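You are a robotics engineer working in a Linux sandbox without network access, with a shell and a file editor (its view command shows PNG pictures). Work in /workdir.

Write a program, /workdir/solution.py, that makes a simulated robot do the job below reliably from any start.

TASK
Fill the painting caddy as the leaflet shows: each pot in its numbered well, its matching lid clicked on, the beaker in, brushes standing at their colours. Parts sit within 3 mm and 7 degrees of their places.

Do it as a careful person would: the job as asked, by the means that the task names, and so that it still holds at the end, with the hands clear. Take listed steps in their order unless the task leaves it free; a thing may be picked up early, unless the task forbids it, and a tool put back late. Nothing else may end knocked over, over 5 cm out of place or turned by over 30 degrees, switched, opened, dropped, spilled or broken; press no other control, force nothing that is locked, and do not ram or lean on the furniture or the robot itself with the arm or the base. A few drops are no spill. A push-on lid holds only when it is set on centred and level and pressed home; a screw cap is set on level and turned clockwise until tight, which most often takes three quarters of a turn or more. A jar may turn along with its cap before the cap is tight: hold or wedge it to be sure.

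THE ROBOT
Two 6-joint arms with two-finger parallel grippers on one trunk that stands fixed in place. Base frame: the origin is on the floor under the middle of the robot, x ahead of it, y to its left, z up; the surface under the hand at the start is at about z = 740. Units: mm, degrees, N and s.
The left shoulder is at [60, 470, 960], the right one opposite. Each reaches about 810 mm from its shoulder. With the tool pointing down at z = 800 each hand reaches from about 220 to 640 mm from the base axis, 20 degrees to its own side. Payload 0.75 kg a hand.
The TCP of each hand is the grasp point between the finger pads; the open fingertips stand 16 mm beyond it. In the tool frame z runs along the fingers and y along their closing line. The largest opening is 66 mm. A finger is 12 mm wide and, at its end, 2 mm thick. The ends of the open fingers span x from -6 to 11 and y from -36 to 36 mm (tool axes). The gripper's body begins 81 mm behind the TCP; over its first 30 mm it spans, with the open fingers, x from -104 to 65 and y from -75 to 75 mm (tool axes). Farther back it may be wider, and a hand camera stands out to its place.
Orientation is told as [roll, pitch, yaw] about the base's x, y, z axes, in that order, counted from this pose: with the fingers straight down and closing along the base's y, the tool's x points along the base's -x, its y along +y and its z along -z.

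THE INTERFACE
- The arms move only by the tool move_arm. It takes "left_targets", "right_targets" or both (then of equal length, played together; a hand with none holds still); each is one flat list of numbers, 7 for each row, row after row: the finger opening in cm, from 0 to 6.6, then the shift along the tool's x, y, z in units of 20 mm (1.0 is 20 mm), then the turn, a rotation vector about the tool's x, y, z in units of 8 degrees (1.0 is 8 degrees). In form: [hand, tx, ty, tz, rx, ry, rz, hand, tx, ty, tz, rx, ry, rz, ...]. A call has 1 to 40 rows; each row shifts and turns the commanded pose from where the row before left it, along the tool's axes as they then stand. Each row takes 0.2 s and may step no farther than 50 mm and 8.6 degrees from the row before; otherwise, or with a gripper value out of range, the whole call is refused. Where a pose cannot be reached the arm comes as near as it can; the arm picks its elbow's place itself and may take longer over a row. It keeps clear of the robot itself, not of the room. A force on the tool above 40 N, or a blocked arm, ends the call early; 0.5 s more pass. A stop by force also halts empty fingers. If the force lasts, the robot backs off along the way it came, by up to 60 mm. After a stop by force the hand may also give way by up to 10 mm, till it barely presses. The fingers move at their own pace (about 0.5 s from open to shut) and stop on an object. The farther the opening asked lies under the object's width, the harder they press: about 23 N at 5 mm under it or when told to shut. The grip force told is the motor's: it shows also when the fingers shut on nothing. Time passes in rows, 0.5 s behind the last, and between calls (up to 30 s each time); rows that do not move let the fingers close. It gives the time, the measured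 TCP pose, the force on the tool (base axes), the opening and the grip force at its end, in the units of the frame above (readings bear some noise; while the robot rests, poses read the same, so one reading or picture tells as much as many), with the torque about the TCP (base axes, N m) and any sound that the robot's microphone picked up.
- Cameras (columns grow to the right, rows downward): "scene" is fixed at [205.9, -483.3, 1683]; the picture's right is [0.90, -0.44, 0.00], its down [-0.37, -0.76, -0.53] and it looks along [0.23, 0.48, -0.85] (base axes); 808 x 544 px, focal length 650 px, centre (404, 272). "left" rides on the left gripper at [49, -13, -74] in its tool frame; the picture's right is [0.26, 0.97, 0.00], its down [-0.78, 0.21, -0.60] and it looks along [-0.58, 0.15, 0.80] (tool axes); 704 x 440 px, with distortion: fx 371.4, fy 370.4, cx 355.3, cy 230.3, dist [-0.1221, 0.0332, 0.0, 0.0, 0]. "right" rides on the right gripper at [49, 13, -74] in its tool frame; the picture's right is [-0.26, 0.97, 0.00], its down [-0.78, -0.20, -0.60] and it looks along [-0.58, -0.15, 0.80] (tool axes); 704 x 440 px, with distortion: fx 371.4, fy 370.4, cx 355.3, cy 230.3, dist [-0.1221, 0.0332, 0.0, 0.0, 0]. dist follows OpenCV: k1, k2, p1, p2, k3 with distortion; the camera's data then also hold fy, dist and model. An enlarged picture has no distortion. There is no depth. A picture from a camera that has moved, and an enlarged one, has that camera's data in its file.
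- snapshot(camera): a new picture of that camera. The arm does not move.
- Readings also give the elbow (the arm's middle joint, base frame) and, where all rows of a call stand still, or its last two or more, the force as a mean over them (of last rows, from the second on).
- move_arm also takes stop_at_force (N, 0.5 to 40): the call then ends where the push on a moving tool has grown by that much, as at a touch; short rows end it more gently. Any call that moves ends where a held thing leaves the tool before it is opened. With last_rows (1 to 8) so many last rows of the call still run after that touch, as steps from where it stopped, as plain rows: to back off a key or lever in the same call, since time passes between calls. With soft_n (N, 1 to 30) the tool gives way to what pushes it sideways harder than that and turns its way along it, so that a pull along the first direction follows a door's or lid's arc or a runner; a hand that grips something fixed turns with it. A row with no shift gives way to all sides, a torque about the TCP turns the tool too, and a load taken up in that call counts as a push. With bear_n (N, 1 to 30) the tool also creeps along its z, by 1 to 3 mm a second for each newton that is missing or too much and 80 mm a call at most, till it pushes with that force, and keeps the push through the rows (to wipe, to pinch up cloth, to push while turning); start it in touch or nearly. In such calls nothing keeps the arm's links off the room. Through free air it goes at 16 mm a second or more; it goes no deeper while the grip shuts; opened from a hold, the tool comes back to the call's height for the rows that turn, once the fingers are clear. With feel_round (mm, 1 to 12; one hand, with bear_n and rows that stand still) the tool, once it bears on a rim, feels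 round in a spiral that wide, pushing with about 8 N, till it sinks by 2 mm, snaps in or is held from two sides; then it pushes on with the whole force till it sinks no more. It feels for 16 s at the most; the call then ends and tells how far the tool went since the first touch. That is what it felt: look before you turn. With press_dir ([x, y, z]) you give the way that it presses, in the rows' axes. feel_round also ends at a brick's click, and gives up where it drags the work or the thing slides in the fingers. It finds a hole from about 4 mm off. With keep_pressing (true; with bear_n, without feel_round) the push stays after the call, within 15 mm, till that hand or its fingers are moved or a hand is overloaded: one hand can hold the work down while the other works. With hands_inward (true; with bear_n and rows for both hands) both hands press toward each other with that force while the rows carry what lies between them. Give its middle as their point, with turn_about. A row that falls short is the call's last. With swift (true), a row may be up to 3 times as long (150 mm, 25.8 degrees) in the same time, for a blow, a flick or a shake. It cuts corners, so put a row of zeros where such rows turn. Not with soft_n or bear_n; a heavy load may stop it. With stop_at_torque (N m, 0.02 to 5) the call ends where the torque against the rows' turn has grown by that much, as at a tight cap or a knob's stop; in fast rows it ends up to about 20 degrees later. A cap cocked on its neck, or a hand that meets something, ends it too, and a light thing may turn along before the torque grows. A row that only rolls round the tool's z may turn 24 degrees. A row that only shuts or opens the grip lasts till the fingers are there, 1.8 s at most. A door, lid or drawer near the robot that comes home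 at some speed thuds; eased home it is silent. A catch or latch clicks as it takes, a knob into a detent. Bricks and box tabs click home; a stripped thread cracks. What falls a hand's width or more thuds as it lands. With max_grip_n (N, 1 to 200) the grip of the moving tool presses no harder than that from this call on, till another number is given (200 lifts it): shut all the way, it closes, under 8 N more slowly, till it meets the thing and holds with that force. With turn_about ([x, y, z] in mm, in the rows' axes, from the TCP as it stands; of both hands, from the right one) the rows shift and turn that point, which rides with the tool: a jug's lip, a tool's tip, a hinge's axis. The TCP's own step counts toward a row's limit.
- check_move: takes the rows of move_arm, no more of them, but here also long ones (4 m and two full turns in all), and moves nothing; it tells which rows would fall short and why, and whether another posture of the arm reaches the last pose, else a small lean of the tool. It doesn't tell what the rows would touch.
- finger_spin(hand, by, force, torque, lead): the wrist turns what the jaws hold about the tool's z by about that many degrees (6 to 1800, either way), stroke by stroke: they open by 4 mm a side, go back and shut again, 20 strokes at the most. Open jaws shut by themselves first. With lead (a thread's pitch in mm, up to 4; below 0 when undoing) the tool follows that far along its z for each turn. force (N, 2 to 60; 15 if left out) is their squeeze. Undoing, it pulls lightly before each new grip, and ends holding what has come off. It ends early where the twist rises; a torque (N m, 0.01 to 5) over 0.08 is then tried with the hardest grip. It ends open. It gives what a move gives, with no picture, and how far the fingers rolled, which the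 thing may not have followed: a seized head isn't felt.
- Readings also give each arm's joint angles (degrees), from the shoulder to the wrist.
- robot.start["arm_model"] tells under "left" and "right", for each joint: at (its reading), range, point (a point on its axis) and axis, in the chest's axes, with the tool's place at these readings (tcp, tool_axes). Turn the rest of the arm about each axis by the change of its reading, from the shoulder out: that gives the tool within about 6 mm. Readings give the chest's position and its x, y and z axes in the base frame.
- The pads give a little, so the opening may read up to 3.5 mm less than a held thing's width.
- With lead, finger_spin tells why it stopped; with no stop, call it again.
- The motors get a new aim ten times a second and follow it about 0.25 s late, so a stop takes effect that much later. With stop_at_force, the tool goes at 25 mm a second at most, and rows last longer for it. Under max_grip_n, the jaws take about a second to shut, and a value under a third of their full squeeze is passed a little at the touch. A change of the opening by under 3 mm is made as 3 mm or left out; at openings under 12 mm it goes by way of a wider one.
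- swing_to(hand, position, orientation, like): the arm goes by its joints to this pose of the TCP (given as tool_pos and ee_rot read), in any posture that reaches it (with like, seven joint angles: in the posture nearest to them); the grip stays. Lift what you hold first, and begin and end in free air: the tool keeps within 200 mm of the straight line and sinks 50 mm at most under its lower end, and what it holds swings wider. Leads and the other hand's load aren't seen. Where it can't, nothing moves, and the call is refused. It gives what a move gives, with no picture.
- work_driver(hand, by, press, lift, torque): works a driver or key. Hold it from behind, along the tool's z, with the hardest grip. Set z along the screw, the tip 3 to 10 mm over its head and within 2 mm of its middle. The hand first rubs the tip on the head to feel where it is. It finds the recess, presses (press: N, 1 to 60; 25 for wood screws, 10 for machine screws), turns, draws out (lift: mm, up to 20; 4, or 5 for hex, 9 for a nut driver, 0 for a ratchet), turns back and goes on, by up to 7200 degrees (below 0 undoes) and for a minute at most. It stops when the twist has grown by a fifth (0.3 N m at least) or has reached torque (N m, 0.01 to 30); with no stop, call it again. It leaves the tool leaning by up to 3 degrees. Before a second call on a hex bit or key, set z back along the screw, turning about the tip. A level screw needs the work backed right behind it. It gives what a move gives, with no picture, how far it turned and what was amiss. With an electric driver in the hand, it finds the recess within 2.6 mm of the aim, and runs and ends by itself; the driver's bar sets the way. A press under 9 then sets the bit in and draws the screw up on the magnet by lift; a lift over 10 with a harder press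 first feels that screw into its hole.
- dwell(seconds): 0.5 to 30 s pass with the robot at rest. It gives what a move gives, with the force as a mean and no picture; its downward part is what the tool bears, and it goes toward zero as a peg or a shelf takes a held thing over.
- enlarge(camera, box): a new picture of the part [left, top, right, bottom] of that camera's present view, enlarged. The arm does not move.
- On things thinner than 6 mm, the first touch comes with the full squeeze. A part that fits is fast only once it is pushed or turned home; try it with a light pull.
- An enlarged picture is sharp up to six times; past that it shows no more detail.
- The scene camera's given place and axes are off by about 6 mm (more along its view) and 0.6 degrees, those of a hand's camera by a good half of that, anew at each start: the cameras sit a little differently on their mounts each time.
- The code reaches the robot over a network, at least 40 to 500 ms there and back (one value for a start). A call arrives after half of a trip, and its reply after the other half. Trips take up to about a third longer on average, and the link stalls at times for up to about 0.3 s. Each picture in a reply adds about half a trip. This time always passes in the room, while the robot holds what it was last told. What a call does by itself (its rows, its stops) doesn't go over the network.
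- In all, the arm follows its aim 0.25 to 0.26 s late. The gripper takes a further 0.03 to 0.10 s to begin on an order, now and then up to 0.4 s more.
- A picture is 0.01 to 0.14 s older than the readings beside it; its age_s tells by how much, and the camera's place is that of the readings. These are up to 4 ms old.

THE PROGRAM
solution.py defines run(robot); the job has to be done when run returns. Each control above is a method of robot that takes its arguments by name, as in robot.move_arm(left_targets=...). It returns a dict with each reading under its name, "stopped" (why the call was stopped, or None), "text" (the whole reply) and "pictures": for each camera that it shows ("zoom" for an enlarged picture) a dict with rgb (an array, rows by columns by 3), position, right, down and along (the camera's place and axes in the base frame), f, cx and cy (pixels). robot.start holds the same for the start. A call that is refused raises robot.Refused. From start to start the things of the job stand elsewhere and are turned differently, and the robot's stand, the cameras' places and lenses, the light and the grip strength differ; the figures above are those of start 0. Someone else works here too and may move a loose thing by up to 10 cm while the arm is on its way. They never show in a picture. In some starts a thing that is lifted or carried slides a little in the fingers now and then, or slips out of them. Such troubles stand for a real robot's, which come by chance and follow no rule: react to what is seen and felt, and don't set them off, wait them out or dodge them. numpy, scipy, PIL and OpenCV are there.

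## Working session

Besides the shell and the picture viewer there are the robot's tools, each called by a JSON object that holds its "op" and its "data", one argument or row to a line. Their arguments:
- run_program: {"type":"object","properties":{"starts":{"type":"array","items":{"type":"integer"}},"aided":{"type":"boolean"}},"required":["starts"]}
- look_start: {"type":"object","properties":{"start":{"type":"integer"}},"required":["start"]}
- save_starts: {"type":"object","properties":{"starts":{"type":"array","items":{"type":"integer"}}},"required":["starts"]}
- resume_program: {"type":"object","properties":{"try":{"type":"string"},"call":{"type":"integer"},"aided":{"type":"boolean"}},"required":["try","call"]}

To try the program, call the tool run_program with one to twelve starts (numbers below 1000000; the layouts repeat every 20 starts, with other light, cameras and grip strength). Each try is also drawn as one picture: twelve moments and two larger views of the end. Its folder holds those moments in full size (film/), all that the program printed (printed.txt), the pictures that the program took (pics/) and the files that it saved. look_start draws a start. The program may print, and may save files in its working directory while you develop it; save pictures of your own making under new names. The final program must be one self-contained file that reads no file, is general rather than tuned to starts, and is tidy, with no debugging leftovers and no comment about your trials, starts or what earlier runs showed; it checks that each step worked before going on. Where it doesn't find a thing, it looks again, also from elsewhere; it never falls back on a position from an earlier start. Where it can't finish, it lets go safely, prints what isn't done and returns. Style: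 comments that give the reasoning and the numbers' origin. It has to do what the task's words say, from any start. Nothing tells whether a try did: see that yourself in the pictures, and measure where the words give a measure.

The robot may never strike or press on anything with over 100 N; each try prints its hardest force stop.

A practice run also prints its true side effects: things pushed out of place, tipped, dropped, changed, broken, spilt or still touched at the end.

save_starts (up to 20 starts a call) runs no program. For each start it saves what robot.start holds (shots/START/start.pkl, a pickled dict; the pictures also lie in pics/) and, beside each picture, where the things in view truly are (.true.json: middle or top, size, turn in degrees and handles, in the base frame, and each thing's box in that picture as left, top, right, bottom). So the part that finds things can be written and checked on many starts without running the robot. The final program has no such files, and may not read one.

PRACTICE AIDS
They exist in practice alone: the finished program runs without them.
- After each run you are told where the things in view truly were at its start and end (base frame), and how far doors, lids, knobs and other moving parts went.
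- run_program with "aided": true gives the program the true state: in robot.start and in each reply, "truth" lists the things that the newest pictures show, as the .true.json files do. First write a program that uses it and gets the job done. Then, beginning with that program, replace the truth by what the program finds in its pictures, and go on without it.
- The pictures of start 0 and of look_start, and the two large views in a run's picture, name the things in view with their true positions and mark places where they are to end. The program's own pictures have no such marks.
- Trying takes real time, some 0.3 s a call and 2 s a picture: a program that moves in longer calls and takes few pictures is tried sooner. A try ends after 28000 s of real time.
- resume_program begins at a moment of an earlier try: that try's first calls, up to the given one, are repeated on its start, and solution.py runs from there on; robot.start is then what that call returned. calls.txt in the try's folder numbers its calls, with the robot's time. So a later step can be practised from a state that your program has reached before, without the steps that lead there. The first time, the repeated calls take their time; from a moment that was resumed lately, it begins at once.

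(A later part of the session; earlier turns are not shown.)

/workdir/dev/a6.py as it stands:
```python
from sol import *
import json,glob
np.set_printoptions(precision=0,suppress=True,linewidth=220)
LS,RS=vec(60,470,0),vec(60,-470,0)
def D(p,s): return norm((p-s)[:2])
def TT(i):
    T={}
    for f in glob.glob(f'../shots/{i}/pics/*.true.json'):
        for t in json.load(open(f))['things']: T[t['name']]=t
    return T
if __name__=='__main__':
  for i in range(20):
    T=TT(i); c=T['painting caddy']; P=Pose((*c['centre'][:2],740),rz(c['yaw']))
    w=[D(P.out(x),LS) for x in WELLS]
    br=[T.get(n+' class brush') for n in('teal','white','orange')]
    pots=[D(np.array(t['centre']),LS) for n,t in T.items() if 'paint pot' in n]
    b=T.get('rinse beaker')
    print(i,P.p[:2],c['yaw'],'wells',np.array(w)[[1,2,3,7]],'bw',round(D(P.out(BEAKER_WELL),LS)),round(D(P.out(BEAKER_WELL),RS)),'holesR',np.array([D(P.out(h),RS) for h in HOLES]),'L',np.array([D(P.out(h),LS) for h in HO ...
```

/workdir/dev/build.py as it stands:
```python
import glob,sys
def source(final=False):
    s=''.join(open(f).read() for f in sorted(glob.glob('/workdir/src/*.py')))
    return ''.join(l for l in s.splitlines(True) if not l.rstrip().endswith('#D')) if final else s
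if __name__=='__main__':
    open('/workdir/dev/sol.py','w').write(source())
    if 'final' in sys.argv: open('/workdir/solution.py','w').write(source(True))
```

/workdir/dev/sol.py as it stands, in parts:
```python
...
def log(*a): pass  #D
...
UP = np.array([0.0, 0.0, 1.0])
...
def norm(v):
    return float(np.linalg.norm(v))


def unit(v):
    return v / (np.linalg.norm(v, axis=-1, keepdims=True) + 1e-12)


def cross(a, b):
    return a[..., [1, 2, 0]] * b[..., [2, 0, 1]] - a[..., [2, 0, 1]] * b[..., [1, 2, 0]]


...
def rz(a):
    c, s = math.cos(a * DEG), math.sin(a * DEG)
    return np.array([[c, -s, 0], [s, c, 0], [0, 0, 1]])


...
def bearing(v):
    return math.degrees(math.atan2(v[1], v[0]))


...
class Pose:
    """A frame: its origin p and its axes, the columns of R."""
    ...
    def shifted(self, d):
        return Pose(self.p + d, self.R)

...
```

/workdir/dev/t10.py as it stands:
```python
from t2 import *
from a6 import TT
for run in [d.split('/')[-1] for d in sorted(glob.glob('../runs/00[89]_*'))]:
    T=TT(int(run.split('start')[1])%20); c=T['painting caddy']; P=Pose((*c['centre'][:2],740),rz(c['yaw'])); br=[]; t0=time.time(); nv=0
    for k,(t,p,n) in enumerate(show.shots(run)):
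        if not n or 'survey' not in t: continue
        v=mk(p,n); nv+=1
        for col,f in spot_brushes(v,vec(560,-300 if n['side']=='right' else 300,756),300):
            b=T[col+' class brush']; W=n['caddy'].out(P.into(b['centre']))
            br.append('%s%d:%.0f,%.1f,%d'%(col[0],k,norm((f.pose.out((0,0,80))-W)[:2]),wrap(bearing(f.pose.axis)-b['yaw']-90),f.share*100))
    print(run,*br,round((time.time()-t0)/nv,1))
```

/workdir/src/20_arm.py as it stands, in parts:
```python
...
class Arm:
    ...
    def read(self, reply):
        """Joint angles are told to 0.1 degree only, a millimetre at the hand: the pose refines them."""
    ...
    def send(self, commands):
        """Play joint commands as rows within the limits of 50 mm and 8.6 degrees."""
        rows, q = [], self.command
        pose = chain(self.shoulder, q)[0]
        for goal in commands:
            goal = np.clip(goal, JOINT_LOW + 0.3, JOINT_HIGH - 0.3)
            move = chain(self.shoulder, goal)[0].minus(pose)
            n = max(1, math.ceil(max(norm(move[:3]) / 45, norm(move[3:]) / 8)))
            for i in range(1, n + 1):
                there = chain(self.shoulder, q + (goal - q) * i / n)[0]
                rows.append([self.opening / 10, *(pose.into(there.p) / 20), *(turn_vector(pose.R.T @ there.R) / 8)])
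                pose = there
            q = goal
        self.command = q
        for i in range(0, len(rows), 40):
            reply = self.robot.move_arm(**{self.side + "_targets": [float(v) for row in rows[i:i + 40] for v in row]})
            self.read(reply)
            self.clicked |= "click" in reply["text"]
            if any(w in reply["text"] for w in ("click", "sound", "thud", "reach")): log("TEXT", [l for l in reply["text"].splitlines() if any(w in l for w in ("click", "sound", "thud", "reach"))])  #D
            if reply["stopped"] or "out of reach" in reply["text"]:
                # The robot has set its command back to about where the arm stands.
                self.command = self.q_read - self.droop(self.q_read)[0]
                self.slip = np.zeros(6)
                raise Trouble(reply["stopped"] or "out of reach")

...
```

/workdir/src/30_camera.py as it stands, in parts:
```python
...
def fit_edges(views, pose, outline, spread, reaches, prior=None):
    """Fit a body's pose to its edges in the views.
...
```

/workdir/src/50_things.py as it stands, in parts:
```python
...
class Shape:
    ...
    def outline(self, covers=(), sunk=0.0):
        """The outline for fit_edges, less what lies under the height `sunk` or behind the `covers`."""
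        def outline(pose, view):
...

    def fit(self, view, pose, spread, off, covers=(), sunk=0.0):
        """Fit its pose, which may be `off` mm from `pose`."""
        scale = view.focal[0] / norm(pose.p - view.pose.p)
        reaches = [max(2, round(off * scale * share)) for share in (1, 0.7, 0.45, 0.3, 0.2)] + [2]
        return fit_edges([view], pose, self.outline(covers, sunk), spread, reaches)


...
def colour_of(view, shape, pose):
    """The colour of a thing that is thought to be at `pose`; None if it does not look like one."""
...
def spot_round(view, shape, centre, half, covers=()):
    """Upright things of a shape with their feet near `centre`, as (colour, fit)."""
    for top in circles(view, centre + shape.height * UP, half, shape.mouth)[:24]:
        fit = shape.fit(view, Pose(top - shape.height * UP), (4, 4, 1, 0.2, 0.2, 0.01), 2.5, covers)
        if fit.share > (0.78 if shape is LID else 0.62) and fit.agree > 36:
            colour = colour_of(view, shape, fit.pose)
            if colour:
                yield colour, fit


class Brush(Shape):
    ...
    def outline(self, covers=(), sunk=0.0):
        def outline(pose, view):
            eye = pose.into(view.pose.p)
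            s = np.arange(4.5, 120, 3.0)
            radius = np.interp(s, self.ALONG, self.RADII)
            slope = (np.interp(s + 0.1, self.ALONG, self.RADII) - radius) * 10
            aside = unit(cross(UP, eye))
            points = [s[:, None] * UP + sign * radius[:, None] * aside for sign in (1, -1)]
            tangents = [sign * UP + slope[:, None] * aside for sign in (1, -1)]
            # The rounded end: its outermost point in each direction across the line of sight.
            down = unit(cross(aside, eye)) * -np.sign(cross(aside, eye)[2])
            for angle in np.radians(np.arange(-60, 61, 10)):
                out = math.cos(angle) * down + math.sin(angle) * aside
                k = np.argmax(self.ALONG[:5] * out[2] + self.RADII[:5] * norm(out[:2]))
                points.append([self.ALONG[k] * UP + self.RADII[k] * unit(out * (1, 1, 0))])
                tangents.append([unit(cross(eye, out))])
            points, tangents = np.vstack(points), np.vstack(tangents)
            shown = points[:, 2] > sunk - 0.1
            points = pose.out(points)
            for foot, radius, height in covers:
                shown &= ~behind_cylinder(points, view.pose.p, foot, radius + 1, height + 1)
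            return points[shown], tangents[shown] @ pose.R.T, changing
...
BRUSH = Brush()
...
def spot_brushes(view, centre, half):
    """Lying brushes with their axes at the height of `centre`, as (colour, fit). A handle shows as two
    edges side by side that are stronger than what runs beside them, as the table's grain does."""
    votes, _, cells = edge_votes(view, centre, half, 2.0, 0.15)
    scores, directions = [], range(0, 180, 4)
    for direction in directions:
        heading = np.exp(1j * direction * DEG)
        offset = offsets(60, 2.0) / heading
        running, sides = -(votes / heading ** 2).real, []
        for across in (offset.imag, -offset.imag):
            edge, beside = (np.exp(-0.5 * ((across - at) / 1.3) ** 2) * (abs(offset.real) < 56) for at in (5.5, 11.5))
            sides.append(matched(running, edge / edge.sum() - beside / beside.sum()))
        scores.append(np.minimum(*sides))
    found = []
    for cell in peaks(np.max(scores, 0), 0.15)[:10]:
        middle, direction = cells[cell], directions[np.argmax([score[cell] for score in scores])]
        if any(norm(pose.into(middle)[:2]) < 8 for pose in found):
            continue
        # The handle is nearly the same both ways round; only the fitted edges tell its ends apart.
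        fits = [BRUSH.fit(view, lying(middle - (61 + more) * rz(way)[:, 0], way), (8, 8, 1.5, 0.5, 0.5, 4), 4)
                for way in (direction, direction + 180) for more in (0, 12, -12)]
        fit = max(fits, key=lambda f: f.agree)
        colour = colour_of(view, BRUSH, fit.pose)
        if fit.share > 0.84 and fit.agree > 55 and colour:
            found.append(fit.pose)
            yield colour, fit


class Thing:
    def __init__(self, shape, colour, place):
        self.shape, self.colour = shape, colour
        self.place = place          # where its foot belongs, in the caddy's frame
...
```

View /workdir/tmp/m.png

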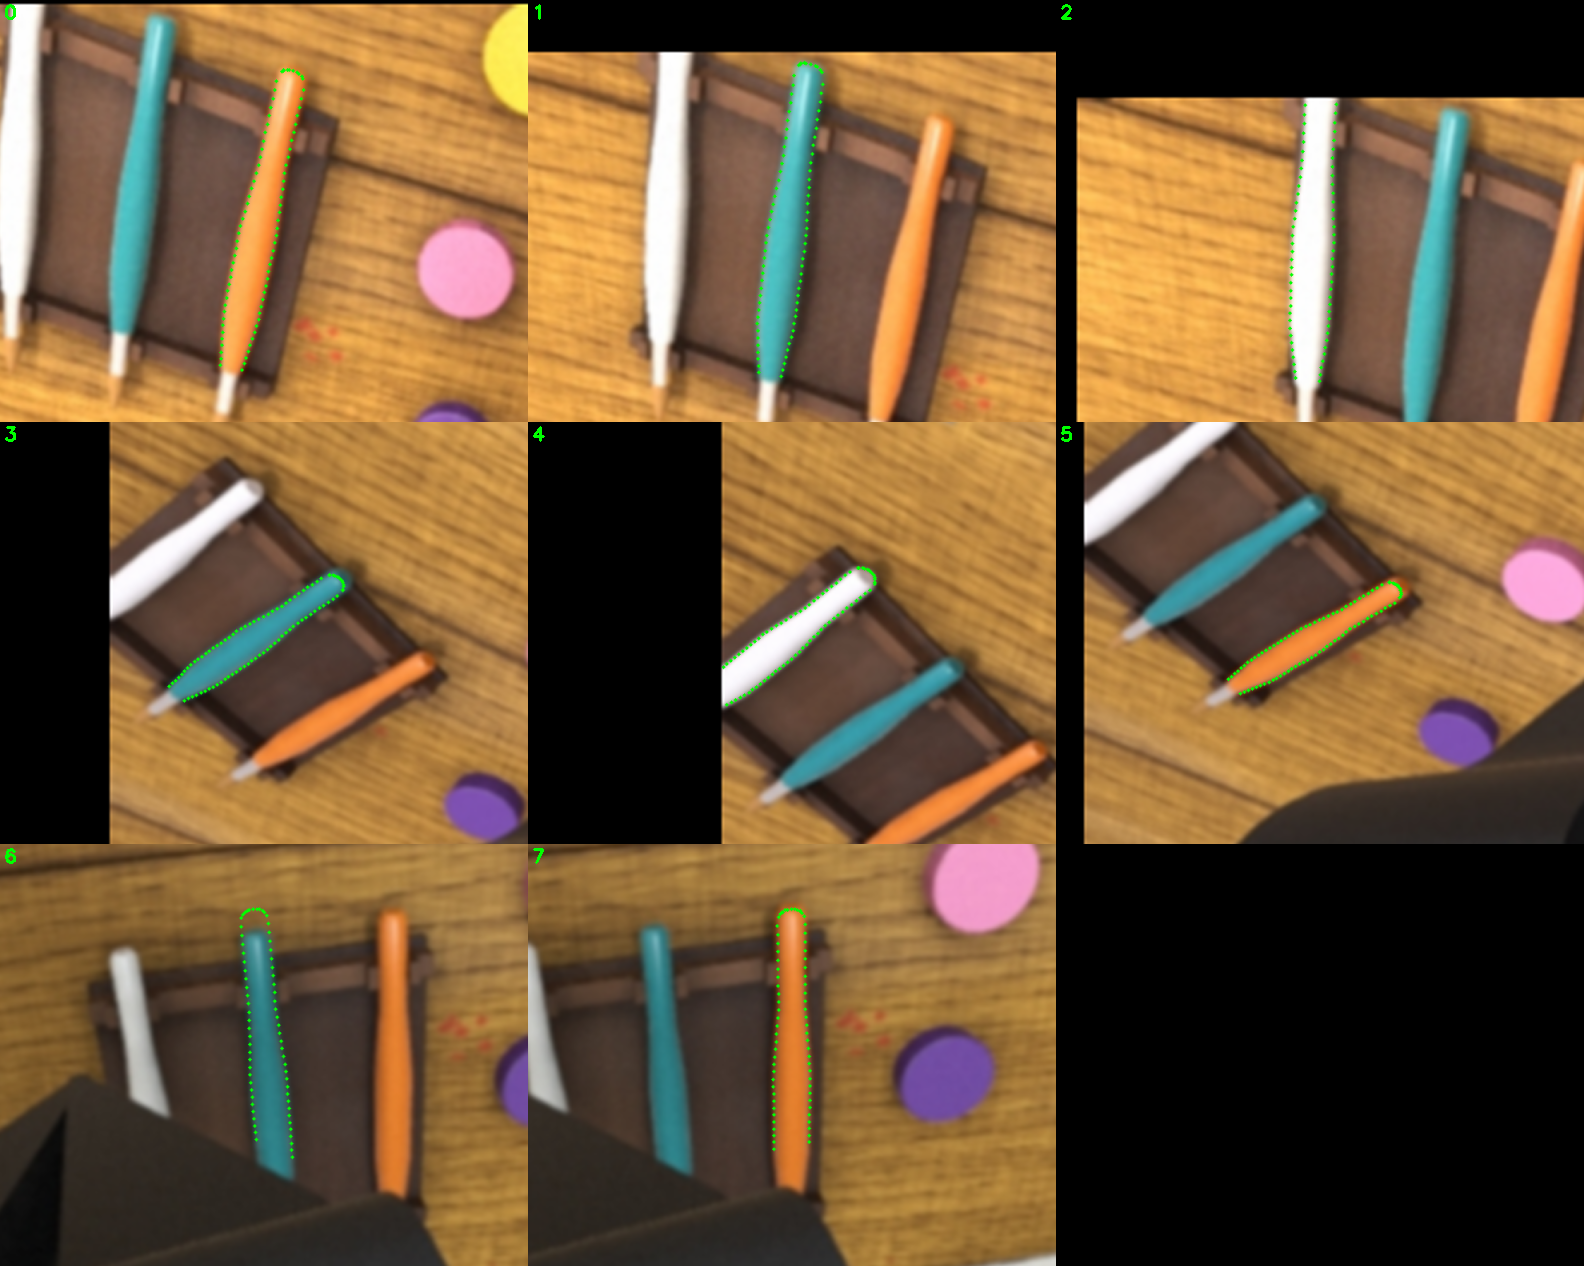

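```bash
cd /workdir/dev; python3 - <<'E'
p='/workdir/src/50_things.py'; s=open(p).read()
s=s.replace("s = np.arange(4.5, 120, 3.0)\n","s = np.arange(4.5, 140, 3.0)\n")
s=s.replace('''                tangents.append([unit(cross(eye, out))])
''','''                tangents.append([unit(cross(eye, out))])
            # Where the paint ends.
            out = np.array([rz(bearing(eye) + angle)[:, 0] for angle in range(-45, 46, 15)])
            points.append(3.7 * out + 122 * UP)
            tangents.append(cross(UP, out))
''')
s=s.replace('''    def fit(self, view, pose, spread, off, covers=(), sunk=0.0):
        """Fit its pose, which may be `off` mm from `pose`."""
        scale = view.focal[0] / norm(pose.p - view.pose.p)
        reaches = [max(2, round(off * scale * share)) for share in (1, 0.7, 0.45, 0.3, 0.2)] + [2]
        return fit_edges([view], pose, self.outline(covers, sunk), spread, reaches)
''','''    def fit(self, views, pose, spread, off, covers=(), sunk=0.0):
        """Fit its pose, which may be `off` mm from `pose`."""
        scale = views[0].focal[0] / norm(pose.out((0, 0, self.height / 2)) - views[0].pose.p)
        reaches = [max(2, round(off * scale * share)) for share in (1, 0.7, 0.45, 0.3, 0.2)] + [2]
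        return fit_edges(views, pose, self.outline(covers, sunk), spread, reaches)
''')
s=s.replace("shape.fit(view, Pose(top","shape.fit([view], Pose(top").replace("BRUSH.fit(view, lying","BRUSH.fit([view], lying")
s=s.replace('''        fit = max(fits, key=lambda f: f.agree)
        colour = colour_of(view, BRUSH, fit.pose)
        if fit.share > 0.84 and fit.agree > 55 and colour:
            found.append(fit.pose)
            yield colour, fit
''','''        fit = max(fits, key=lambda f: f.agree)
        colour = colour_of(view, BRUSH, fit.pose)
        if fit.share > 0.72 and colour:
            fits = [BRUSH.fit([view], fit.pose.shifted(more * fit.pose.axis), (8, 8, 1.5, 0.5, 0.5, 4), 2)
                    for more in (0, 4, -4, 8, -8)]
            fit = max(fits, key=lambda f: f.agree)
            if fit.share > 0.8 and fit.agree > 65:
                found.append(fit.pose)
                yield colour, fit
''')
open(p,'w').write(s)
p='/workdir/src/20_arm.py'; s=open(p).read()
s=s.replace('''            self.clicked |= "click" in reply["text"]
            if any(w in reply["text"] for w in ("click", "sound", "thud", "reach")): log("TEXT", [l for l in reply["text"].splitlines() if any(w in l for w in ("click", "sound", "thud", "reach"))])  #D
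''','''            self.clicked |= any(sound in str(reply.get("heard")) for sound in ("snap", "click"))
            if reply.get("heard") or reply["stopped"] or "reach" in reply["text"]: log("HEARD", reply.get("heard"), "STOP", reply["stopped"], [l for l in reply["text"].splitlines() if "reach" in l])  #D
''')
open(p,'w').write(s)
E
python3 build.py; python3 t10.py
```

```text
008_start22 t21:5,-0.1,86 1.4
008_start23 o21:4,-0.6,91 1.3
008_start25 w19:3,-0.3,100 t19:5,-0.1,97 o19:5,-0.2,96 o20:3,-0.2,88 w20:2,-0.3,91 t21:3,-0.2,98 w21:3,-0.2,98 o21:4,-0.2,100 1.3
008_start26 o19:2,0.8,100 o20:2,0.9,90 w20:3,0.6,88 t20:3,0.6,91 t21:3,0.9,94 o21:2,1.3,97 1.3
008_start27 w18:4,-0.8,94 1.3
008_start29 o21:1,0.4,90 1.3
008_start30 t21:2,0.2,90 w21:2,0.2,100 o21:2,0.0,91 1.3
008_start31 w18:5,0.1,100 o21:8,0.1,86 1.2
008_start33 t19:5,-178.8,84 o19:3,0.6,100 1.3
008_start39 o21:5,-0.6,90 1.3
009_start0 t17:3,-0.0,93 o17:2,-0.1,97 o18:2,0.2,93 t18:2,0.1,89 w18:2,0.1,86 t19:2,0.0,97 w19:1,-0.0,96 t20:6,0.1,99 w20:1,0.0,100 o21:4,0.1,92 t21:4,-0.1,100 w22:2,-0.2,97 t23:8,-179.7,80 w24:1,0.0,100 t25:1,0.5,85 o25:2,0.1,87 1.2
009_start4 o17:6,0.2,87 t19:5,0.3,100 o19:1,0.2,93 w19:5,0.3,98 t20:7,0.6,92 o20:7,0.4,96 w20:4,0.3,100 o21:3,0.5,91 w21:4,0.4,100 w22:4,0.3,100 t24:5,0.6,93 w24:5,0.2,96 o25:3,-179.2,81 1.3
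```

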